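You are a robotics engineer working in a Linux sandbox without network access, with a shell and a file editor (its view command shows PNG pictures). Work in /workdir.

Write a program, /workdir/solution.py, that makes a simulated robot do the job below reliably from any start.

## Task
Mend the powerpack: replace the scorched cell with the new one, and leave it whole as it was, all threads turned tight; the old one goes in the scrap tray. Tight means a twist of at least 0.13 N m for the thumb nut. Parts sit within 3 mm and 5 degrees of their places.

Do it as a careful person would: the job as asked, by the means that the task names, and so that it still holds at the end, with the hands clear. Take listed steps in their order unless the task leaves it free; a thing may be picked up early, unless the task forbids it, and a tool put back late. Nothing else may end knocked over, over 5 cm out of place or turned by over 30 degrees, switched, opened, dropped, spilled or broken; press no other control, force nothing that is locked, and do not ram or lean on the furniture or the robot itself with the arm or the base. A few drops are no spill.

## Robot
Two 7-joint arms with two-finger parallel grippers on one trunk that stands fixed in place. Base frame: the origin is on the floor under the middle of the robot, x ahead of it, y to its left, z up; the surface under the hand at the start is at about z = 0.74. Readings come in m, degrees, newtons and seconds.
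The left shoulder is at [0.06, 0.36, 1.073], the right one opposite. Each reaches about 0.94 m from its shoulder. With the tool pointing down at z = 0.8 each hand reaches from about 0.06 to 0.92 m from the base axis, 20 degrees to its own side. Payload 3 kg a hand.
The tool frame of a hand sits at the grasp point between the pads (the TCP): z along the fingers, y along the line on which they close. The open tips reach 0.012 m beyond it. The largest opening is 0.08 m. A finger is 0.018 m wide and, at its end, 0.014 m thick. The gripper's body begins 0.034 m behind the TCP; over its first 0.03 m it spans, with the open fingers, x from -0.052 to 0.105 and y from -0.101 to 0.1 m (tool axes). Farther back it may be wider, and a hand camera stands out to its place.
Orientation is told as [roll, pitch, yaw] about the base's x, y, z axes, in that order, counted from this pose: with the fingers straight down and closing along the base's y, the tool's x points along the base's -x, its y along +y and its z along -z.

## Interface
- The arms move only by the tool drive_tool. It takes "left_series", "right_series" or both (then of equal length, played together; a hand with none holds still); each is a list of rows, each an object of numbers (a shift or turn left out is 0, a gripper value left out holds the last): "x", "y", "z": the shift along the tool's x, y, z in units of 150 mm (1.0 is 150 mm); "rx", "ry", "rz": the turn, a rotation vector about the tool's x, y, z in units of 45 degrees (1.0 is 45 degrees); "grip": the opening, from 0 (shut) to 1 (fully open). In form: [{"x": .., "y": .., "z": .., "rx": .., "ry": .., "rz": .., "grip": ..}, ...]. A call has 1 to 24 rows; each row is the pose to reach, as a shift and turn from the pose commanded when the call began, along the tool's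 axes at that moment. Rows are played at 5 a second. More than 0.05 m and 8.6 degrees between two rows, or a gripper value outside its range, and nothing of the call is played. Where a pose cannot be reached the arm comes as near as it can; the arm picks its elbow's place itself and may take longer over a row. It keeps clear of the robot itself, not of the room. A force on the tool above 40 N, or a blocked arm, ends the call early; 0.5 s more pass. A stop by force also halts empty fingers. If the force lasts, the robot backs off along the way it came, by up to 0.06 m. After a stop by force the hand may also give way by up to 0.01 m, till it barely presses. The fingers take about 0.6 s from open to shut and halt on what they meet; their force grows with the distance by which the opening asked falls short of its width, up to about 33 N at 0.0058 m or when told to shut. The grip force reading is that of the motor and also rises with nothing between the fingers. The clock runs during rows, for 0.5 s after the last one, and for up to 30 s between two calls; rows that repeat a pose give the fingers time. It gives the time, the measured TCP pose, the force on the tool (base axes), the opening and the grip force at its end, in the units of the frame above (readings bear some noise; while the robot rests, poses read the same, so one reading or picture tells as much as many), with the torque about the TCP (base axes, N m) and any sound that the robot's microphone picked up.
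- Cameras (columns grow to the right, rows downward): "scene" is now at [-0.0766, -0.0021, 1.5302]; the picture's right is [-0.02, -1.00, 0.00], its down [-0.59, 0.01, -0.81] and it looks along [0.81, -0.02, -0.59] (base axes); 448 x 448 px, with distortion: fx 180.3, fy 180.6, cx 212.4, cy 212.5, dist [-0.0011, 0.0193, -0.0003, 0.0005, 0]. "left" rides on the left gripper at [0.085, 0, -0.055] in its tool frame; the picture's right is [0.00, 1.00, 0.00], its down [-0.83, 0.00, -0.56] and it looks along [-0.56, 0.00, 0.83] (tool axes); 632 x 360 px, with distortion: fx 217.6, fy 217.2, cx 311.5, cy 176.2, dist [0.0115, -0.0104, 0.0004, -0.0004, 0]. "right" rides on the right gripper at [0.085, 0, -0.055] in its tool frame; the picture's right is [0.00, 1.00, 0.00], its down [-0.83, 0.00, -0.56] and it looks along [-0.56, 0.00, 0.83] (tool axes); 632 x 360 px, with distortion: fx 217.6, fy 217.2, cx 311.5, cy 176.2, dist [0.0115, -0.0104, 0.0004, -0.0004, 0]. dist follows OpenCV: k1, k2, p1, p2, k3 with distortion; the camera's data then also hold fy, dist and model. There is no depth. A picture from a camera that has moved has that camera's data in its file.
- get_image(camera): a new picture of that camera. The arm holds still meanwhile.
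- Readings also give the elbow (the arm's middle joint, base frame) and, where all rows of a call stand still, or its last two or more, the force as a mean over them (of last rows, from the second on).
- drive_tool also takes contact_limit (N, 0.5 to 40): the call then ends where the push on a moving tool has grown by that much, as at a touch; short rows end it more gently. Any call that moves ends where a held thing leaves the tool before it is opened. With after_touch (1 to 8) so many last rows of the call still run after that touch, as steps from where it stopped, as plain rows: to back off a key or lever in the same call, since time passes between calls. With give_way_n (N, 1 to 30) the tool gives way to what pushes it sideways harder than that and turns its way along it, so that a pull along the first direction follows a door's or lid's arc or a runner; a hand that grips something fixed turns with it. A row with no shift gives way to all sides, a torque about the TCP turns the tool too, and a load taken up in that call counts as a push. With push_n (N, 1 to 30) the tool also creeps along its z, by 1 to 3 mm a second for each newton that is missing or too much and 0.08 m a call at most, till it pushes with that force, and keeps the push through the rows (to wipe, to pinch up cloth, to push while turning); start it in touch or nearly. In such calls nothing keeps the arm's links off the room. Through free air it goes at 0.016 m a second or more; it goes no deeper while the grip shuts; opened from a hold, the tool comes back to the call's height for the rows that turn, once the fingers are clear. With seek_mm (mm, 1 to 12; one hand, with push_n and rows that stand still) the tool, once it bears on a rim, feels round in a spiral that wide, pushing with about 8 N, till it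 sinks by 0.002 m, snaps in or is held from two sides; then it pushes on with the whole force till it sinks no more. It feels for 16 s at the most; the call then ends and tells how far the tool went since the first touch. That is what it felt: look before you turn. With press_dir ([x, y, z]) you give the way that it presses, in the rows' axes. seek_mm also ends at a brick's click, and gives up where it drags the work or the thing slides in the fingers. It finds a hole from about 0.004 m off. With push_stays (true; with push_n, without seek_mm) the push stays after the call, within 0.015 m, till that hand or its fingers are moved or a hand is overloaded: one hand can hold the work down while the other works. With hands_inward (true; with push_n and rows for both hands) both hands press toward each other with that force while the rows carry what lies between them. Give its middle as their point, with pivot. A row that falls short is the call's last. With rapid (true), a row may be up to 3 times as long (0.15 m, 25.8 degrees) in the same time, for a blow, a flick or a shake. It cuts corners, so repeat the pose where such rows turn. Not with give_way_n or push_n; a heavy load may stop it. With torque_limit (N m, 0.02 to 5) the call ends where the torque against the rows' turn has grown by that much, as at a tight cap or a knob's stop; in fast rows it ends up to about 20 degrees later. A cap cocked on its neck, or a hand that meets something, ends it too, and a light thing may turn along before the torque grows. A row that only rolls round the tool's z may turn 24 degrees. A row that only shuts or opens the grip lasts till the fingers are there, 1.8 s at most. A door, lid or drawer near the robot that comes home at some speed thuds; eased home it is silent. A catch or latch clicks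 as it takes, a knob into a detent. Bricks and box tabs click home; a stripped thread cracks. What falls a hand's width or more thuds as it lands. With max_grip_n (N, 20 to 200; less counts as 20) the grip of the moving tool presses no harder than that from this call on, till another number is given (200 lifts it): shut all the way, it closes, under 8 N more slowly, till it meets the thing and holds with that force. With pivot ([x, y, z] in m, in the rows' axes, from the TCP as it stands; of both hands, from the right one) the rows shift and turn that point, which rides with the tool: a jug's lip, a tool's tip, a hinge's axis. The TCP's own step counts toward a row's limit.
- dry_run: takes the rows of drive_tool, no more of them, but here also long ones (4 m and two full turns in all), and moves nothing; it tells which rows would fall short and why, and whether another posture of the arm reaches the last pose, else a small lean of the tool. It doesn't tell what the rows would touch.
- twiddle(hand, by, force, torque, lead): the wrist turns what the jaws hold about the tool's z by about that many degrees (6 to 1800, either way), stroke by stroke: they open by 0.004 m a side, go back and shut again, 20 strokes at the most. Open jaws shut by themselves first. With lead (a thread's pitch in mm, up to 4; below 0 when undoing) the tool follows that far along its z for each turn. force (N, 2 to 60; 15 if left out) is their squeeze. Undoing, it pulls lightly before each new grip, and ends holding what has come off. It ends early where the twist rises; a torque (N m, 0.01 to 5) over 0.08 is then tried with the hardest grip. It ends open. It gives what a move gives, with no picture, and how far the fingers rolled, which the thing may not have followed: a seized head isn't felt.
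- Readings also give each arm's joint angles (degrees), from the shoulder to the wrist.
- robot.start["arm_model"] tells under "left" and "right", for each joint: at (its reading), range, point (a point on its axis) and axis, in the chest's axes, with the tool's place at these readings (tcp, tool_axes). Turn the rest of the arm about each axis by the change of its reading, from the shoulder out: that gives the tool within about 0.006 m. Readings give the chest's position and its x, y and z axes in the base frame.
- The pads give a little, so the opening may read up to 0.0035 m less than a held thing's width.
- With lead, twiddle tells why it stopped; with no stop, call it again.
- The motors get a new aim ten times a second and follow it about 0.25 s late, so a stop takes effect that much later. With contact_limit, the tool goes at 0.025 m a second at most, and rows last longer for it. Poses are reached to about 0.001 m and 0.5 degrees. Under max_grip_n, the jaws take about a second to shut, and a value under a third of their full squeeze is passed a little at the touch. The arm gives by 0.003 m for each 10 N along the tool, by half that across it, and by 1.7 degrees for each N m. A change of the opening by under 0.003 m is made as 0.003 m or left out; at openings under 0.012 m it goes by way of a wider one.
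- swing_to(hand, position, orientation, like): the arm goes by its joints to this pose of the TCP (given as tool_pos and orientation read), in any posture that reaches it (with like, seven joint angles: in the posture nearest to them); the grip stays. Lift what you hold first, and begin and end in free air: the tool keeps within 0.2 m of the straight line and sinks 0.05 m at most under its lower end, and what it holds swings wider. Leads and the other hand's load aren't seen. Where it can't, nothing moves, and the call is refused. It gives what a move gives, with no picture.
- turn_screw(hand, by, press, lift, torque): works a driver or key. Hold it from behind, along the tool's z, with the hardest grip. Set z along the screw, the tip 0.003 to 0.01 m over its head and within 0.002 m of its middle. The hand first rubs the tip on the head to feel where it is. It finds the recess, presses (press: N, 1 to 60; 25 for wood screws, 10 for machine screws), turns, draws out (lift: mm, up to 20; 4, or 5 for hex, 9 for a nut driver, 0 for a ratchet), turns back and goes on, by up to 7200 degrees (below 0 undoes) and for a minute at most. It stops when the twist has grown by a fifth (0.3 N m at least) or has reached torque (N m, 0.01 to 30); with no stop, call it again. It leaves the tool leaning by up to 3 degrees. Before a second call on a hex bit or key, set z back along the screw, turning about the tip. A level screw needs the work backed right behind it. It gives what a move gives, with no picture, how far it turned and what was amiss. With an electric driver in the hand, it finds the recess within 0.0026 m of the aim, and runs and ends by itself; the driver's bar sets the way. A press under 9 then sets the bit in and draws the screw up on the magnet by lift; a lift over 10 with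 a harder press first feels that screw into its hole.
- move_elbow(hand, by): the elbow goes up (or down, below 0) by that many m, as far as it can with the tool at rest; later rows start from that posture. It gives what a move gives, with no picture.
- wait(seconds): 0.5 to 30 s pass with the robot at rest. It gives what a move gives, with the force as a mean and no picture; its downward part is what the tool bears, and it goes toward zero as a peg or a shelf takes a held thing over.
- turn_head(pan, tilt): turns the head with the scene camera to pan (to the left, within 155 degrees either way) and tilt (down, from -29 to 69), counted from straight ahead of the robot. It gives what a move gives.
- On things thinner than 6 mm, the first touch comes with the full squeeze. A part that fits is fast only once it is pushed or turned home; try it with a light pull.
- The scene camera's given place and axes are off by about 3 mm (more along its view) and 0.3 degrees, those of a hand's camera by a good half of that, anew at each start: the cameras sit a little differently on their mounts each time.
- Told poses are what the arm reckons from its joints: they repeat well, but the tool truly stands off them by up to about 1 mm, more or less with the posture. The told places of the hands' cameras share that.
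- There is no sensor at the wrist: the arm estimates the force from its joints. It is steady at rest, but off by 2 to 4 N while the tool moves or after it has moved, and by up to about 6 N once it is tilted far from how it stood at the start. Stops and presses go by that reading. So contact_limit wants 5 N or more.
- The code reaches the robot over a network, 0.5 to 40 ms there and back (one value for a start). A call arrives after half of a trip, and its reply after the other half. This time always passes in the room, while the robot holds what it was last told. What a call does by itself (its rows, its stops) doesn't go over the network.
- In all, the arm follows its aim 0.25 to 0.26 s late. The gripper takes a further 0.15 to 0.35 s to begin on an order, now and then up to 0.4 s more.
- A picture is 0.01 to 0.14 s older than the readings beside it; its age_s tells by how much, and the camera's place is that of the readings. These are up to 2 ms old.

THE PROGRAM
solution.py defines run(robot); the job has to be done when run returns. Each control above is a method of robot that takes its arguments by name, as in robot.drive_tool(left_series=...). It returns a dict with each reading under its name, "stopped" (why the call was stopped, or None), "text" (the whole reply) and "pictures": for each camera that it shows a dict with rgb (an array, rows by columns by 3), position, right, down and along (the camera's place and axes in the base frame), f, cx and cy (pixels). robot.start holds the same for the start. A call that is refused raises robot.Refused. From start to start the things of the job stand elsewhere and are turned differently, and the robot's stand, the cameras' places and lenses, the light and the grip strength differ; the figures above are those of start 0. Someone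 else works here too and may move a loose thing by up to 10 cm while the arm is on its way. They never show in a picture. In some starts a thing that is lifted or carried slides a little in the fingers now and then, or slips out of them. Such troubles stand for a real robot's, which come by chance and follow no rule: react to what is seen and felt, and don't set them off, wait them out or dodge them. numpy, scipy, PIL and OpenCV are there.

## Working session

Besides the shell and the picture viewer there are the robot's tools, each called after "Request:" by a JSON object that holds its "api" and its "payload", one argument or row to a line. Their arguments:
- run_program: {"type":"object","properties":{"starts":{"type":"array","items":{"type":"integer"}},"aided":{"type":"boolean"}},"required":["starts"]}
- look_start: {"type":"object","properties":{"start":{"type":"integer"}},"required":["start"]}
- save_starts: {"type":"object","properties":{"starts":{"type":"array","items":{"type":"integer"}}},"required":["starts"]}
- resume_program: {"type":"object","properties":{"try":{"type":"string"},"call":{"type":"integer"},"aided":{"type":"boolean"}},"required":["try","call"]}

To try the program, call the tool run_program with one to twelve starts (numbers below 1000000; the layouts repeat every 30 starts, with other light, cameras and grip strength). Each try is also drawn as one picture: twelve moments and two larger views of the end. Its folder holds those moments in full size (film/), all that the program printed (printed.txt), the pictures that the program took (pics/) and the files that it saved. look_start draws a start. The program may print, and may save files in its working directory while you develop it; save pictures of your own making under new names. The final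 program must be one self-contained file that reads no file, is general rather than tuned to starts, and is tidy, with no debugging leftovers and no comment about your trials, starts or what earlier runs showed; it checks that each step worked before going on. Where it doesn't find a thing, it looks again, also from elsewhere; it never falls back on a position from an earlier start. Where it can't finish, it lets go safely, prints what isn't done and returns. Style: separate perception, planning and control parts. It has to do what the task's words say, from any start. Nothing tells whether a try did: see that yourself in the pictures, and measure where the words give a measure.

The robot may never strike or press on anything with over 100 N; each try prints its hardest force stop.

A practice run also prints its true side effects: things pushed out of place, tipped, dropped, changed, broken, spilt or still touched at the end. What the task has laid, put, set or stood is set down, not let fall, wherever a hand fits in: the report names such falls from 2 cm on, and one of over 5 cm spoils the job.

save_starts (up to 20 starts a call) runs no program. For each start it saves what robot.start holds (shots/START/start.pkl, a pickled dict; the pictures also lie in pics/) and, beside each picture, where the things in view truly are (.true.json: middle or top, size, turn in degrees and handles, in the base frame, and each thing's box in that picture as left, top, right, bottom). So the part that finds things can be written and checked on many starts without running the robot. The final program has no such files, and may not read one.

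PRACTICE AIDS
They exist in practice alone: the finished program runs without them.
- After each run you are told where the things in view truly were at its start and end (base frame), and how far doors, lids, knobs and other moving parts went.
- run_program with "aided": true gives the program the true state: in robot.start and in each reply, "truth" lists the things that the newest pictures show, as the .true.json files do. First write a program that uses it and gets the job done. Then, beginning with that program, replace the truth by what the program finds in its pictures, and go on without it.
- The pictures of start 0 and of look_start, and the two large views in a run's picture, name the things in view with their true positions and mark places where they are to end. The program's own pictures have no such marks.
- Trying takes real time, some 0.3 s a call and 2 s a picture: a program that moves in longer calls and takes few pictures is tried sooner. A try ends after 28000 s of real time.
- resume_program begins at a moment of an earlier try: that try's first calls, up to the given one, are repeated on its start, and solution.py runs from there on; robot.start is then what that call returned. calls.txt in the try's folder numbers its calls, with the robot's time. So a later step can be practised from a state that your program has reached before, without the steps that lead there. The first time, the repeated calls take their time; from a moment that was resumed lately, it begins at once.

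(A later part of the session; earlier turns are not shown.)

```bash
cd /workdir && cat src/30_plan.py src/40_control.py
```

```text
# ======================================================================== planning

SHOULDERS = {"right": (0.06, -0.36), "left": (0.06, 0.36)}
WRISTS = {"right": 90.0, "left": -90.0}
REACH, WRIST_RANGE = 0.77, 135.0
RESTS = {"right": at(0.35, -0.50, 1.10), "left": at(0.35, 0.58, 1.10)}
VIEWPOINTS = ([at(x, y, 1.06) for x, y in ((0.40, -0.10), (0.40, 0.20), (0.56, 0.20), (0.56, -0.10))]
              + [at(x, y, 1.06, yaw=180) for x, y in ((0.58, -0.10), (0.58, 0.15), (0.42, 0.20), (0.42, -0.10))]
              + [at(0.55, 0.20, 1.06, yaw=90), at(0.68, 0.0, 1.06, yaw=90), at(0.50, -0.30, 1.06)])
CLEAR_HEIGHT = TABLE + 0.125
FINGER_ROOM = 0.017


def reaches(side, place):
    return apart(place, SHOULDERS[side]) <= REACH


def turns_to(side, yaw):
    """Whether the wrist can take this yaw."""
    return abs(nearest_turn(yaw - WRISTS[side], 0, 360)) <= WRIST_RANGE


def yaws_near(side, wanted):
    """Yaws that the wrist can take, the nearest to the wanted one first."""
    return sorted(WRISTS[side] + np.arange(-WRIST_RANGE, WRIST_RANGE + 1, 15.0), key=lambda yaw: abs(yaw - wanted))


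def hand_points(opening):
    """Points on the lower side of the hand, in its own frame; those of its body with a margin."""
    parts = [lattice([-0.009, 0.009], [side * (opening / 2 + out) for side in ENDS for out in (0.0, thickness)], [z])
             for z, thickness in ((-0.012, 0.014), (0.008, 0.02), (0.028, 0.028))]
    parts.append(lattice([-0.03, -0.01, 0.01, 0.03], np.linspace(-0.101, 0.101, 21), [0.028]))
    parts.append(lattice(np.linspace(-0.105, 0.052, 17), [-0.02, 0.0, 0.02], [0.03, 0.07]))
    return np.concatenate(parts + [ring(0.05, 0.11), ring(0.065, 0.2)])


def hand_over(thing, pose, yaw):
    """The hand's pose at which it holds the upright thing."""
    return at(pose[0], pose[1], pose[2] + thing.hold_at, yaw=yaw)


class Table:
    """A map of the table: where it was seen bare, and how high it is built up elsewhere."""

    STEP = 0.004
    XS, YS = np.arange(0.16, 0.96, STEP), np.arange(-0.6, 0.7, STEP)
    POINTS = lattice(XS, YS, [TABLE])
    MARGIN = 0.028

    def __init__(self, things):
        self.things = things
        self.bare = np.zeros((len(self.XS), len(self.YS)), bool)

    def note(self, view):
        self.bare |= (view.share("table", self.POINTS[:, None]) > 0.7).reshape(self.bare.shape)

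    def still_free(self, view, thing, pose):
        """Whether the view shows the table bare where the thing is to lie; what is not, is noted."""
        room = ndimage.distance_transform_edt(~self._footprint(to_base(pose, thing.hull))) * self.STEP < 0.012
        taken = room & (view.share("wood", self.POINTS[:, None]) < 0.3).reshape(self.bare.shape)
        if taken.sum() < 6:
            return True
        self.bare &= ~taken
        return False

    def _cells(self, points):
        cells = np.rint((points[:, :2] - self.POINTS[0, :2]) / self.STEP)
        return np.clip(cells, 0, np.array(self.bare.shape) - 1).astype(np.int32)

    def _footprint(self, points):
        return cv2.fillConvexPoly(np.zeros(self.bare.shape, np.uint8), cv2.convexHull(self._cells(points)[:, ::-1].copy()), 1) > 0

    def _known(self, without=()):
        heights = np.zeros(self.bare.shape)
        for thing in (thing for thing in self.things if thing.pose is not None and thing not in without):
            for hull in (to_base(thing.pose, solid.hull) for solid in thing.shape):
                heights = np.maximum(heights, self._footprint(hull) * max(hull[:, 2].max() - TABLE, thing.headroom))
        return ndimage.maximum_filter(heights, 3)

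    def heights(self, without=()):
        """How high things stand. What is neither bare nor known counts as the higher the broader it is."""
        strange = ~self.bare & ~ndimage.binary_dilation(self._known() > 0, iterations=2)
        strange[:np.argmax(self.bare.sum(axis=1) > 50)] = False
        guessed = np.minimum(0.015 + 1.4 * self.STEP * ndimage.distance_transform_edt(strange), 0.28) * strange
        return np.maximum(self._known(without), guessed)

    def overlap(self, heights, hand_pose, opening):
        """How deep the hand would reach into what stands on the table."""
        points = to_base(hand_pose, hand_points(opening))
        return max(0.0, float((heights[tuple(self._cells(points).T)] + TABLE - points[:, 2]).max()))

    def freest(self, hand_poses, opening, without=()):
        """The first of these poses among those that leave the hand the most room."""
        heights = self.heights(without)
        return min(hand_poses, key=lambda pose: round(self.overlap(heights, pose, opening), 3))

    def places(self, view, thing, near=None, radius=0.16):
        """The places at which to look for the thing: not where the view shows another one."""
        points = self.POINTS if near is None else self.POINTS[apart(self.POINTS, near) < radius]
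        for other in self.things:
            if type(other) is type(thing) and other is not thing and other.pose is not None or (
                    isinstance(other, Pack) and isinstance(thing, (Cell, Nut)) and other.pose is not None):
                view = view.without(to_base(other.pose, other.hull))
        return points[~np.isnan(view.share("wood", points[:, None] + (0, 0, 0.015))), :2]

    def parking(self, thing, near, hand_yaws, sides):
        """A free place that these arms reach, with the hand's yaw for setting the thing down there."""
        heights = self.heights((thing,))
        room = self.STEP * ndimage.distance_transform_edt(self.bare & (heights == 0))
        points = self.POINTS[(room.ravel() > self.MARGIN + thing.width / 2) & (self.POINTS[:, 0] > 0.33)][::3]
        points = points[np.all([reaches(side, points) for side in sides], axis=0)]
        outline = border(*np.ptp(thing.hull[:, :2], axis=0), 0.0) if thing.period else thing.hull
        for point in points[np.argsort(apart(points, near))]:
            for pose in (at(*point, yaw=yaw) for yaw in hand_yaws):
                if (room[tuple(self._cells(to_base(pose, outline)).T)].min() > self.MARGIN
                        and self.overlap(heights, hand_over(thing, point, pose[5]), thing.width + 2 * FINGER_ROOM) == 0):
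                    return pose
        return None


# ========================================================================= control


class Mishap(Exception):
    """A step went wrong in a way that another try may mend."""


class Hand:
    """One arm. `pose` is where it reads to be and `aim` where it is reckoned to be commanded.
    `held` is the thing in its fingers and `hold` that thing's pose in the frame of the hand."""

    TO_TOOL = np.array([-1.0, 1.0, -1.0])
    FULL_OPENING, ROWS, SHIFT_UNIT, TURN_UNIT = 0.08, 22, 0.15, 45.0
    TOUCH = 6.0

    def __init__(self, robot, side):
        self.robot, self.side = robot, side
        self.mount, self.held, self.hold = np.zeros(6), None, None
        self._read(robot.start)
        self.aim = self.pose.copy()

    def _read(self, reply):
        self.pose = at(*reply[self.side + "_tool_pos"], *reply[self.side + "_orientation"])
        self.gap = reply[self.side + "_finger_gap"]
        way = self.pose[:2] - SHOULDERS[self.side]
        wound = np.degrees(np.arctan2(way[1], way[0])) - np.sign(WRISTS[self.side]) * reply[self.side + "_joint angles"][6]
        self.pose[5] = nearest_turn(self.pose[5], wound, 360)

    def _call(self, control, end=None, **arguments):
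        """Runs a control of the robot that should lead to the pose `end`; gives the reason if it stopped."""
        try:
            reply = control(**arguments)
        except self.robot.Refused as refusal:
            raise Mishap(f"the robot refused a move ({refusal})") from refusal
        self._read(reply)
        self.aim = self.pose.copy() if reply["stopped"] or end is None else end.copy()
        return reply["stopped"]

    def _drive(self, poses, opening=None, **options):
        grip = {} if opening is None else {"grip": float(min(opening / self.FULL_OPENING, 1.0))}
        rows = {self.side + "_series": [dict(self._row(pose), **grip) for pose in poses]}
        return self._call(self.robot.drive_tool, poses[-1], **rows, **options)

    def _row(self, pose):
        shift = to_own(self.aim, pose[:3]) * self.TO_TOOL / self.SHIFT_UNIT
        turn = Rotation.from_matrix(turned(*self.aim[3:]).T @ turned(*pose[3:])).as_rotvec(degrees=True)
        return dict(zip(("x", "y", "z", "rx", "ry", "rz"), map(float, (*shift, *(turn * self.TO_TOOL / self.TURN_UNIT)))))

    def _line(self, end, step, opening=None, **options):
        way = end - self.aim
        count = int(np.ceil(max(np.linalg.norm(way[:3]) / step, np.linalg.norm(way[3:]) / 7.5, 1e-6)))
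        poses = [self.aim + way * k / count for k in range(1, count + 1)] + [end]
        for first in range(0, len(poses), self.ROWS):
            stopped = self._drive(poses[first:first + self.ROWS], opening, **options)
            if stopped:
                self.check_fingers()
                return stopped
        return None

    def move(self, pose, opening=None, step=None):
        """Goes straight through free air."""
        stopped = self._line(pose, step or (0.025 if self.held else 0.04), opening)
        if stopped or np.linalg.norm(self.pose[:3] - pose[:3]) > 0.006:
            self.aim = self.pose.copy()
            raise Mishap(f"the {self.side} hand did not get to its place ({stopped or 'out of reach'})")
        self.aim += 0.3 * (self.pose - self.aim)

    def move_level(self, height, step=None):
        """Goes straight up or down to this height."""
        self.move(at(*self.aim[:2], height, *self.aim[3:]), step=step)

    def lowest(self, pose):
        """How far the hand and what it holds reach below the TCP."""
        points = hand_points(self.gap)
        if self.held:
            points = np.concatenate([points, to_base(self.hold, self.held.hull)])
        return pose[2] - to_base(pose, points)[:, 2].min()

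    def rise(self, height=0.0):
        height = max(height, CLEAR_HEIGHT + self.lowest(self.aim))
        if self.aim[2] < height - 0.002:
            self.move_level(height)

    def travel(self, pose, opening=None):
        """Goes up, across and down; a short way it goes straight."""
        pose = at(*pose[:5], nearest_turn(pose[5], WRISTS[self.side], 360))
        if apart(pose, self.aim) > 0.012 or np.abs(pose[3:] - self.aim[3:]).max() > 8:
            height = max(pose[2], CLEAR_HEIGHT + self.lowest(pose))
            self.rise(height)
            self.move(at(*pose[:2], max(height, self.aim[2]), *pose[3:]), opening)
            if pose[2] > self.aim[2] - 0.001:
                return
        self.move(pose, opening)

    def settle(self, pose):
        """Goes to the pose and makes up for what the arm falls short by."""
        for _ in range(3):
            self.travel(pose)
            if np.linalg.norm(self.pose[:3] - pose[:3]) < 0.0004:
                break
            self.aim[:3] = self.pose[:3]

    def lower(self, height, step=0.002):
        """Goes straight down to the height or till it touches; gives the height of a touch, else None."""
        for _ in range(4):
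            before = self.pose[2]
            if not self._line(at(*self.aim[:2], height, *self.aim[3:]), step, contact_limit=self.TOUCH):
                return None
            if before - self.pose[2] < 0.0015:
                break
        return self.pose[2]

    def set_opening(self, opening):
        self._drive([self.aim], opening)

    def holds(self):
        return abs(self.gap - self.held.width) < 0.0045

    def check_fingers(self):
        """Gives up the held thing as lost if the fingers have shut past it."""
        if self.held and not self.holds():
            thing = self.held
            thing.pose, thing.lost = at(*self.pose[:2], TABLE, yaw=self.pose[5] + self.hold[5]), True
            self.release()
            raise Mishap(f"the {thing.name} has left the fingers")

    def take(self, thing, pose):
        """Shuts the fingers on the thing, which is at this pose."""
        self.set_opening(0.0)
        self.held, self.hold = thing, relative(self.pose, pose)
        if not self.holds():
            self.release()
            raise Mishap(f"the fingers did not get the {thing.name}")
        self.hold[[1, 3]] = 0.0
        self.hold[5] = nearest_turn(0.0, self.hold[5], 180) if thing.period else 0.0
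        thing.pose = None

    def release(self):
        self.set_opening(self.held.width + FINGER_ROOM)
        self.held = self.hold = None

    def placing(self, pose):
        """The hand's pose that puts the held thing at this pose."""
        return compose(pose, relative(self.hold, at()))

    def twiddle(self, angle, torque):
        """Turns the nut between the fingers by the angle at most (below 0: undoes it); gives why it stopped."""
        lead = float(np.sign(angle)) * THREAD_PITCH * 1000
        return self._call(self.robot.twiddle, hand=self.side, by=angle, force=30, torque=torque, lead=lead) or ""

    def look(self):
        picture = self.robot.get_image(camera=self.side)["pictures"][self.side]
        return View(picture, self.pose, self.mount, self.gap)
```

```bash
cd /workdir && cat src/50_job.py; cat dev/hook.py
```

```text
# ========================================================================= the job


class Unfinished(Exception):
    """The job cannot go on."""


class Job:
    TRIES = 6
    SURE = 0.4
    SNUG, TIGHTENING, PROOF = 0.12, 0.19, 0.16
    FEELING = np.concatenate([np.zeros((1, 3)), ring(0.0015, 0.0, count=6), ring(0.003, 0.0, count=8)])

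    def __init__(self, robot):
        self.right, self.left = Hand(robot, "right"), Hand(robot, "left")
        self.hand = self.right
        self.pack, self.tray = Pack("powerpack"), Tray("scrap tray")
        self.lid, self.frame = Lid("lid"), Frame("frame")
        self.new, self.old = Cell("new cell"), Cell("scorched cell", scorched=True)
        self.nuts = {end: Nut("thumb nut") for end in ENDS}
        self.table = Table([self.pack, self.tray, self.lid, self.frame, self.new, self.old, *self.nuts.values()])
        self.lid_seat, self.frame_seat = at(z=LID_SEAT), at(z=FRAME_SEAT)
        self.surveyed = self.scrapped = self.swapped = self.checked = False
        self.snug, self.tight = set(), set()

    # ---- the steps in their order

    def to_do(self):
        """The steps that are left, as (what is to be done, how it is done), from what was last seen."""
        pack, nut = self.pack, dict(zip(ENDS, ("the first thumb nut", "the second thumb nut")))
        opening = not self.swapped or (pack.lid and not pack.frame)
        cocked = [end for end in self.snug if pack.nuts[end] > 0.003]
        steps = [
            *[(f"take {nut[end]} off", partial(self.remove_nut, end), end in (pack.nuts if opening else cocked)) for end in ENDS],
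            ("take the lid off", self.remove_lid, opening and pack.lid),
            ("take the frame off", self.remove_frame, opening and pack.frame),
            ("put the scorched cell in the tray", self.scrap_old, not self.scrapped),
            ("put the new cell in", self.insert_new, not self.swapped),
            ("put the frame back", self.replace_frame, opening or not pack.frame),
            ("put the lid back", self.replace_lid, opening or not pack.lid),
            *[(f"screw {nut[end]} on", partial(self.replace_nut, end), end not in self.snug) for end in ENDS],
            *[(f"tighten {nut[end]}", partial(self.tighten_nut, end), end not in self.tight) for end in ENDS[::-1]],
            ("see that the scorched cell is still in the tray", self.check_tray, not self.checked),
        ]
        return [(what, step) for what, step, needed in steps if needed]

    def work(self):
        """Looks, does the next step, and so on till none is left."""
        tries = Counter()
        while True:
            what = "see how the work stands"
            try:
                self.let_go()
                self.take_stock()
                if not self.to_do():
                    return
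                what, step = self.to_do()[0]
                if tries[what] < self.TRIES:
                    step()
            except Mishap as mishap:
                print(f"While trying to {what}: {mishap}.")
            tries[what] += 1
            if tries[what] > self.TRIES:
                raise Unfinished(f"too many tries to {what}")

    def leave(self):
        """Sets down what is still held and takes the hands clear of the work."""
        for _ in range(3):
            try:
                self.let_go()
                self.right.travel(RESTS["right"])
                return
            except (Mishap, Unfinished) as trouble:
                print(f"While clearing the hands: {trouble}.")

    def remove_nut(self, end):
        hand = self.hand
        self.snug.discard(end)
        self.tight.discard(end)
        self.reach_nut(end)
        if "come off" not in self.turn_nut(-1080, self.TIGHTENING + 0.02):
            raise Mishap("the nut does not come off")
        hand.take(self.nuts[end], hand.pose - at(z=Nut.hold_at))
        self.lift(0.012)
        self.park()

    def remove_lid(self):
        self.take_off(self.lid, self.lid_seat)
        self.park()

    def remove_frame(self):
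        self.take_off(self.frame, self.frame_seat)
        self.park()

    def scrap_old(self):
        scorched = [socket for socket, scorched in self.pack.cells.items() if scorched]
        if len(scorched) == 1 and self.old.pose is None:
            self.take_off(self.old, at(SOCKET_X[scorched[0]], 0.0, SOCKET_FLOOR))
        elif self.old.pose is not None and not scorched:
            if self.old_in_tray():
                self.scrapped = True
                return
            self.pick(self.old)
        else:
            raise Mishap("the scorched cell cannot be told from the others")
        self.close_in(self.tray, lambda: at(*self.tray.pose[:2], 0.95, yaw=self.hand.aim[5]))
        floor = self.tray.pose + at(z=TRAY_FLOOR)
        hand_poses = [hand_over(self.old, floor, yaw) for yaw in yaws_near(self.hand.side, self.hand.aim[5])]
        self.set_down(at(*floor[:3], yaw=self.table.freest(hand_poses, self.old.width + FINGER_ROOM, (self.tray,))[5]))
        self.scrapped = self.old_in_tray()

    def old_in_tray(self):
        self.close_in(self.old, lambda: at(*self.old.pose[:2], 0.91, yaw=self.hand.aim[5]))
        self.close_in(self.tray, lambda: at(*self.tray.pose[:2], 0.91, yaw=self.hand.aim[5]))
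        middle = to_own(self.tray.pose, to_base(self.old.pose, [0.0, 0.0, CELL_TOP / 2]))
        return abs(middle[0]) < 0.045 and abs(middle[1]) < 0.033

    def check_tray(self):
        self.scrapped = self.checked = self.old_in_tray()

    def insert_new(self):
        empty = [x for socket, x in enumerate(SOCKET_X) if socket not in self.pack.cells]
        if len(empty) != 1:
            raise Mishap("the empty socket cannot be told from the others")
        self.pick(self.new)
        self.seat(at(empty[0], 0.0, SOCKET_FLOOR), HOLDER_TOP + 0.006, 0.008)

    def replace_frame(self):
        if self.frame.pose is not None:
            self.pick(self.frame, self.frame_seat)
            self.seat(self.frame_seat, STUD_TOP, 0.003)
            return
        self.pick(self.lid, self.lid_seat)
        under = self.picked_at - at(z=FRAME_HEIGHT)
        sureness, pose = recognise(self.look_beside(under), self.frame, under)
        if sureness >= self.SURE:
            self.frame.pose = pose
        else:
            self.seat_lid()

    def replace_lid(self):
        self.pick(self.lid, self.lid_seat)
        self.seat_lid()

    def seat_lid(self):
        self.seat(self.lid_seat, STUD_TOP + (0.0 if self.pack.frame else FRAME_HEIGHT), 0.003)
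        self.pack.frame = frame_shows(self.look_from(compose(self.pack.pose, at(0.0, 0.12, 0.14, yaw=-90))), self.pack.pose)

    def replace_nut(self, end):
        if end in self.pack.nuts:
            self.reach_nut(end)
        else:
            self.pick(self.nuts[end])
            self.seat(at(end * STUD_X, 0.0, NUT_SEAT + THREAD_LENGTH), STUD_TOP, 0.002)
        if "torque" not in self.turn_nut(1440, self.SNUG):
            raise Mishap("the nut does not come down on the lid")
        self.snug.add(end)

    def tighten_nut(self, end):
        self.reach_nut(end)
        self.hand.twiddle(65, self.TIGHTENING)
        if "torque" not in self.hand.twiddle(10, self.PROOF):
            raise Mishap("the nut still turns")
        self.tight.add(end)

    # ---- looking

    def take_stock(self):
        """Looks what is on the pack, and finds what has left it and is not known to be elsewhere."""
        if not self.surveyed:
            self.survey()
        self.inspect()
        pack = self.pack
        self.snug &= set(pack.nuts)
        self.tight &= self.snug
        if not pack.lid and not pack.frame:
            self.swapped = len(pack.cells) == len(SOCKET_X) and not any(pack.cells.values())
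        under_lid = self.lid.pose is not None and self.lid.pose[2] > TABLE + FRAME_HEIGHT / 2
        on_pack = {self.tray: False, self.new: self.swapped, self.lid: pack.lid, self.frame: pack.frame or pack.lid or under_lid,
                   self.old: any(pack.cells.values()) or (not self.swapped and (pack.lid or pack.frame)),
                   **{self.nuts[end]: end in pack.nuts for end in ENDS}}
        for thing, there in on_pack.items():
            if there:
                thing.pose, thing.lost = None, False
            elif thing.pose is None or thing.lost:
                self.search(thing)

    def survey(self):
        self.left.travel(RESTS["left"])
        views = [self.look_from(viewpoint) for viewpoint in VIEWPOINTS[:4]]
        for thing in (self.pack, self.tray, self.new):
            sureness, pose = max((detect(view, thing, self.table.places(view, thing)) for view in views), key=lambda sight: sight[0])
            thing.pose = pose if sureness >= self.SURE else None
        if self.pack.pose is None:
            self.search(self.pack)
        self.pack.pose[5] = nearest_turn(self.pack.pose[5], 90, 180)
        self.inspect()
        self.calibrate()
        self.surveyed = True

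    def calibrate(self):
        """Finds how the camera sits on the hand, from views of the pack from three sides."""
        views = [self.look_from(compose(self.pack.pose, pose)) for pose in (
            at(0.0, 0.02, 0.23, yaw=90), at(0.0, 0.045, 0.16, yaw=90), at(0.01, 0.0, 0.185), at(0.0, -0.045, 0.16, yaw=-90))]
        fit = Fit(views, self.pack.shape, self.pack.pose, mount_free=(0.002,) * 3 + (0.2,) * 3)
        if fit.support < 0.6:
            raise Mishap("the views of the pack do not agree")
        self.pack.pose = fit.pose
        self.hand.mount += fit.mount_change
        if self.pack.lid:
            self.lid_seat = relative(fit.pose, lettered_way(views[-1], compose(fit.pose, at(z=LID_SEAT))))

    def inspect(self):
        """Looks where the pack is and what is on it."""
        view = self.close_in(self.pack, lambda: compose(self.pack.pose, at(0.0, -0.01, 0.18, yaw=-90)))
        vars(self.pack).update(vars(read_pack(view, self.pack)))

    def look(self):
        hand, view = self.hand, self.hand.look()
        if hand.held:
            view = view.without(to_base(hand.pose, to_base(hand.hold, hand.held.hull)))
        self.table.note(view)
        return view

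    def look_from(self, pose):
        self.hand.travel(pose, None if self.hand.held else Hand.FULL_OPENING)
        return self.look()

    def look_beside(self, pose):
        """Looks down past the held thing at this place."""
        yaw = pose[5] if turns_to(self.hand.side, pose[5]) else pose[5] + 180
        sides = [compose(at(*pose[:2], TABLE, yaw=yaw), at(0.0, 0.09 * side, 0.15 + self.hand.lowest(at()))) for side in ENDS]
        return self.look_from(min(sides, key=lambda side: apart(side, SHOULDERS[self.hand.side])))

    def sight(self, thing, view, near=None):
        """Takes the thing's pose from the view; tells whether that shows it."""
        sureness, pose = detect(view, thing, self.table.places(view, thing, near))
        if sureness < self.SURE:
            return False
        if thing.period and thing.pose is not None:
            pose[5] = nearest_turn(pose[5], thing.pose[5], thing.period)
        thing.pose, thing.lost = pose, False
        return True

    def search(self, thing):
        """Looks for the thing from one viewpoint after the other, the nearest to its last place first."""
        last = self.pack.pose if thing.pose is None else thing.pose
        for viewpoint in VIEWPOINTS if last is None else sorted(VIEWPOINTS, key=lambda pose: apart(to_base(pose, [0.03, 0.0, 0.0]), last)):
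            if self.sight(thing, self.look_from(viewpoint)):
                return
        raise Unfinished(f"the {thing.name} is not to be seen")

    def close_in(self, thing, viewpoint):
        """Looks at the thing from the viewpoint for its pose, till it is seen where it was expected."""
        for _ in range(4):
            expected, view = thing.pose, self.look_from(viewpoint())
            if self.sight(thing, view, expected):
                if apart(thing.pose, expected) < 0.012 and thing.pose[4] == expected[4]:
                    return view
            elif self.hand is self.right:
                self.search(thing)
            else:
                break
        thing.lost = True
        raise Mishap(f"the {thing.name} is not seen in one place")

    def check_hold(self):
        """Looks how the held thing sits in the fingers."""
        hand = self.hand
        hand.check_fingers()
        hand.hold = read_hold(hand.look(), hand.held, hand.hold)

    # ---- handling

    def reach(self, hand_pose, opening):
        """Brings the open fingers down to this pose."""
        self.hand.travel(hand_pose + at(z=0.035), opening)
        self.hand.settle(hand_pose + at(z=0.02))
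        if (self.hand.lower(hand_pose[2], 0.004) or 0.0) > hand_pose[2] + 0.002:
            raise Mishap("the fingers met something on the way down")

    def lift(self, height):
        self.hand.move_level(self.hand.aim[2] + height, 0.006)

    def take_off(self, thing, seat):
        """Lifts the thing from its seat on the pack."""
        pose = compose(self.pack.pose, seat)
        self.reach(hand_over(thing, pose, self.pack.pose[5]), thing.width + FINGER_ROOM)
        self.hand.take(thing, pose)
        self.lift(0.04)

    def grip_on(self, thing, seat=None):
        """The hand's pose for picking the thing up from the table, if it can be as it will sit on the pack."""
        side = self.hand.side
        if thing.period:
            yaws = [yaw for yaw in thing.pose[5] - seat[5] + np.array([0, 180]) if turns_to(side, yaw)][:1]
        else:
            yaws = yaws_near(side, WRISTS[side])
        return self.table.freest([hand_over(thing, thing.pose, yaw) for yaw in yaws], thing.width + 2 * FINGER_ROOM, (thing,))

    def pick(self, thing, seat=None):
        """Picks the thing up from the table with the right hand."""
        if not reaches("right", thing.pose):
            self.hand_across(thing, seat)
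        self.pick_up(thing, seat)
        if thing.period and abs(nearest_turn(self.hand.hold[5] - seat[5], 0, 360)) > 90:
            self.park(turn=True)
            self.pick_up(thing, seat)

    def pick_up(self, thing, seat):
        view = self.close_in(thing, lambda: self.grip_on(thing, seat) + at(z=0.09 if thing.period else 0.06))
        if thing is self.lid:
            thing.pose = lettered_way(view, thing.pose)
        if thing.pose[4]:
            raise Unfinished(f"the {thing.name} has fallen over")
        self.picked_at = thing.pose
        self.reach(self.grip_on(thing, seat) if thing.period else hand_over(thing, thing.pose, self.hand.aim[5]), thing.width + FINGER_ROOM)
        self.hand.take(thing, thing.pose)
        self.lift(0.012)

    def hand_across(self, thing, seat):
        """The left arm brings the thing to where the right one reaches it."""
        self.right.travel(RESTS["right"])
        self.hand = self.left
        self.pick_up(thing, seat)
        self.let_go()

    def park(self, turn=False):
        """Sets the held thing down on a free place near the pack; with `turn`, a quarter turn further."""
        hand, thing = self.hand, self.hand.held
        if thing.period:
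            yaws = [yaw for yaw in hand.aim[5] + np.array([0, -90, 90][turn:]) if turns_to(hand.side, yaw)]
        else:
            yaws = [yaw for yaw in (90, 45, 0, -45, 135, -90) if turns_to(hand.side, yaw)]
        for _ in range(4):
            place = self.table.parking(thing, self.pack.pose - at(x=0.12), yaws, {"right", hand.side})
            if place is None:
                break
            if self.table.still_free(self.look_beside(place), thing, place):
                self.set_down(place + at(yaw=hand.hold[5]))
                return self.close_in(thing, lambda: hand_over(thing, thing.pose, hand.aim[5]) + at(z=0.09))
        raise Unfinished(f"there is no free place for the {thing.name}")

    def set_down(self, pose):
        hand, thing = self.hand, self.hand.held
        hand.travel(hand.placing(pose) + at(z=0.04))
        self.check_hold()
        hand_pose = hand.placing(pose)
        hand.travel(hand_pose + at(z=0.02))
        over = (hand.lower(hand_pose[2] - 0.004) or hand_pose[2]) - hand_pose[2]
        on_frame = thing is self.lid and abs(over - FRAME_HEIGHT) < 0.003
        if over > 0.006 and not on_frame:
            raise Mishap(f"something is in the way of the {thing.name}")
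        hand.release()
        thing.pose = pose + at(z=FRAME_HEIGHT * on_frame)
        self.lift(0.03)

    def seat(self, place, entry, tolerance):
        """Puts the held thing into its place on the pack; it begins to go in at the height `entry`."""
        hand, thing, pack = self.hand, self.hand.held, self.pack
        sureness, pose = recognise(self.look_beside(pack.pose), pack, pack.pose, (4, 3, 2))
        if sureness < self.SURE or apart(pose, pack.pose) > 0.003:
            raise Mishap("the pack is no longer where it was")
        hand.travel(hand.placing(compose(pack.pose, place)) + at(z=CLEAR_HEIGHT - TABLE - place[2]))
        for offset in self.FEELING:
            self.check_hold()
            hand_pose = hand.placing(compose(pack.pose, place + at(*offset)))
            hand.settle(hand_pose + at(z=entry + 0.004 - place[2]))
            touch = hand.lower(hand_pose[2] - 0.004)
            if touch is not None and touch < hand_pose[2] + tolerance:
                hand.release()
                return
            hand.move_level(hand_pose[2] + entry + 0.004 - place[2], 0.006)
        raise Mishap(f"the {thing.name} does not go into its place")

    def reach_nut(self, end):
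        rise = self.pack.nuts[end] if self.pack.nuts[end] > 0.002 else 0.0
        seat = compose(self.pack.pose, at(end * STUD_X, 0.0, NUT_SEAT + min(rise, THREAD_LENGTH)))
        self.reach(hand_over(Nut, seat, 90), Nut.width + 0.01)

    def turn_nut(self, angle, torque):
        """Turns the nut between the fingers on and on till that stops; gives the reason.
        Between the rounds the nut is drawn back to where it was, since turning drags the pack."""
        hand, anchor = self.hand, self.hand.aim[:2].copy()
        for _ in range(4):
            stopped = hand.twiddle(angle, torque)
            if stopped or hand.pose[2] < TABLE + NUT_SEAT + Nut.hold_at - 0.001:
                return stopped
            hand.set_opening(0.0)
            if abs(hand.gap - Nut.width) > 0.003:
                raise Mishap("the fingers do not hold the thumb nut")
            hand.move(at(*anchor, hand.aim[2], yaw=hand.aim[5]), step=0.002)
        return ""

    def let_go(self):
        """Sets down what the hand still holds and leaves it open and clear."""
        hand = self.hand
        hand.check_fingers()
        if hand.held:
            self.park()
        elif hand.gap < 0.028:
            hand.set_opening(0.032)
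        hand.rise()
        if hand is self.left:
            hand.travel(RESTS["left"])
            self.hand = self.right


def run(robot):
    job = Job(robot)
    try:
        job.work()
    except Unfinished as reason:
        print(f"Stopped: {reason}.")
    job.leave()
    undone = [what for what, _ in job.to_do()]
    print("Not done: " + "; ".join(undone) + "." if undone else "The powerpack is mended.")


# ---- development hooks
import json as _json, sys as _sys, time as _time, builtins as _bi
_LOG=[]; _T=[0.0]; _OUT=open('trace.txt','w')
def say(*a):
    _bi.print('%6.1f'%_T[0],*a,file=_OUT,flush=True)
def print(*a): say('PRINT',*a); _bi.print(*a)
np.set_printoptions(suppress=True,linewidth=200,precision=2)
def _f(p): return 'None' if p is None else '[%.1f %.1f %.1f | %.1f %.1f %.1f]'%(p[0]*1e3,p[1]*1e3,p[2]*1e3,*p[3:])
class _Spy:
    def __init__(s,r): s.r=r; s.start=r.start; s.Refused=r.Refused; s.n=0; s.truth=None
    def __getattr__(s,name):
        def call(**k):
            s.n+=1
            rep=getattr(s.r,name)(**k)
            if 't' in rep: _T[0]=rep['t']
            st=rep.get('stopped')
            if st and 'as much as was asked' not in st and name!='twiddle': say('  #%d STOP'%s.n,name,st[:150],rep.get('right_tool_pos'),rep.get('right_force'),rep.get('right_finger_gap'))
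            if name=='twiddle': say('  #%d twiddle'%s.n,k['by'],k.get('torque'),'->',rep.get('fingers rolled'),rep['right_tool_pos'],rep['right_orientation'],st)
            extra=[l for l in rep.get('text','').split('\n') if any(w in l for w in ('sound','heard','thud','click','crack','short'))]
            if extra: say('  #%d'%s.n,extra)
            if name=='get_image':
                t=rep.get('truth'); s.truth=(t['things'] if isinstance(t,dict) else t) or []
            return rep
        return call
_look=Hand.look
def _look2(self):
    v=_look(self); r=self.robot
    _LOG.append(dict(n=r.n,side=self.side,pose=self.pose.tolist(),mount=self.mount.tolist(),gap=self.gap,truth=r.truth,t=_T[0],held=self.held and self.held.name,hold=None if self.hold is None else self.hold.tolist(),by=[x for x in (_sys._getframe(k).f_code.co_name for k in range(1,8)) if x!='g']))
    _json.dump(_LOG,open('log.json','w')); _look2.spy=r
    return v
Hand.look=_look2
_NAMES={'powerpack':'powerpack base','lid':'contact lid','frame':'cell frame'}
def _true(name,pose):
    c=[x for x in (_look2.spy.truth or []) if x['name']==_NAMES.get(name,name) and 'centre' in x]
    if not c or pose is None: return ''
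    x=min(c,key=lambda x:np.hypot(x['centre'][0]-pose[0],x['centre'][1]-pose[1])); return 'true %s yaw %s tilt %s'%(x['centre'],x['yaw'],x.get('tilt'))
def _wrap(cls,name,after=None):
    f=getattr(cls,name)
    def g(self,*a,**k):
        if after is None: say('#%d'%self.hand.robot.n,name,*[getattr(x,'name',None) or (_f(x) if isinstance(x,np.ndarray) else x if not callable(x) else '') for x in a])
        r=f(self,*a,**k)
        if after: after(self,r,*a)
        return r
    setattr(cls,name,g)
for _n in ('remove_nut','remove_lid','remove_frame','scrap_old','insert_new','replace_frame','replace_lid','replace_nut','tighten_nut','check_tray','search','pick_up','set_down','seat','hand_across','stand_up','tip_over'):
    if hasattr(Job,_n): _wrap(Job,_n)
_wrap(Job,'inspect',lambda s,r:say('  #%d pack'%s.hand.robot.n,_f(s.pack.pose),'lid' if s.pack.lid else 'frame' if s.pack.frame else ''.join('x' if s.pack.cells.get(k) else 'o' if k in s.pack.cells else '-' for k in range(4)),{k:round(float(v)*1e3,1) for k,v in s.pack.nuts.items()},_true('powerpack',s.pack.pose)))
_wrap(Job,'sight',lambda s,r,t,*a:(t is not s.pack or not r) and say('  #%d sight'%s.hand.robot.n,t.name,r,_f(t.pose),_true(t.name,t.pose)))
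_wrap(Job,'calibrate',lambda s,r:say('  mount',_f(s.hand.mount),'seat',_f(s.lid_seat)))
_wrap(Job,'seat_lid',lambda s,r:say('  frame shows',s.pack.frame))
_wrap(Table,'still_free',lambda s,r,v,t,p:r or say('  not free',_f(p)))
_wrap(Hand,'lower',lambda s,r,h,*a:r and say('  #%d touch %.1f over %.1f'%(s.robot.n,(r-h)*1e3,h*1e3),_f(s.pose)))
_wrap(Hand,'take',lambda s,r,*a:say('  #%d take'%s.robot.n,s.gap,_f(s.hold)))
_rh=read_hold
def read_hold(view,thing,hold):
    h=_rh(view,thing,hold); w=compose(view.frame,h); c=to_base(w,[0,0,{'lid':0.0075,'frame':0.0045,'thumb nut':0.0065}.get(thing.name,0.033)])
    say('  #%d hold'%_look2.spy.n,'same' if h is hold else 'SLID',_f(h),'centre',(c*1e3).round(1),_true(thing.name,w)); return h
_run=run
def run(robot):
    try: _run(_Spy(robot))
    finally: say('end')
```

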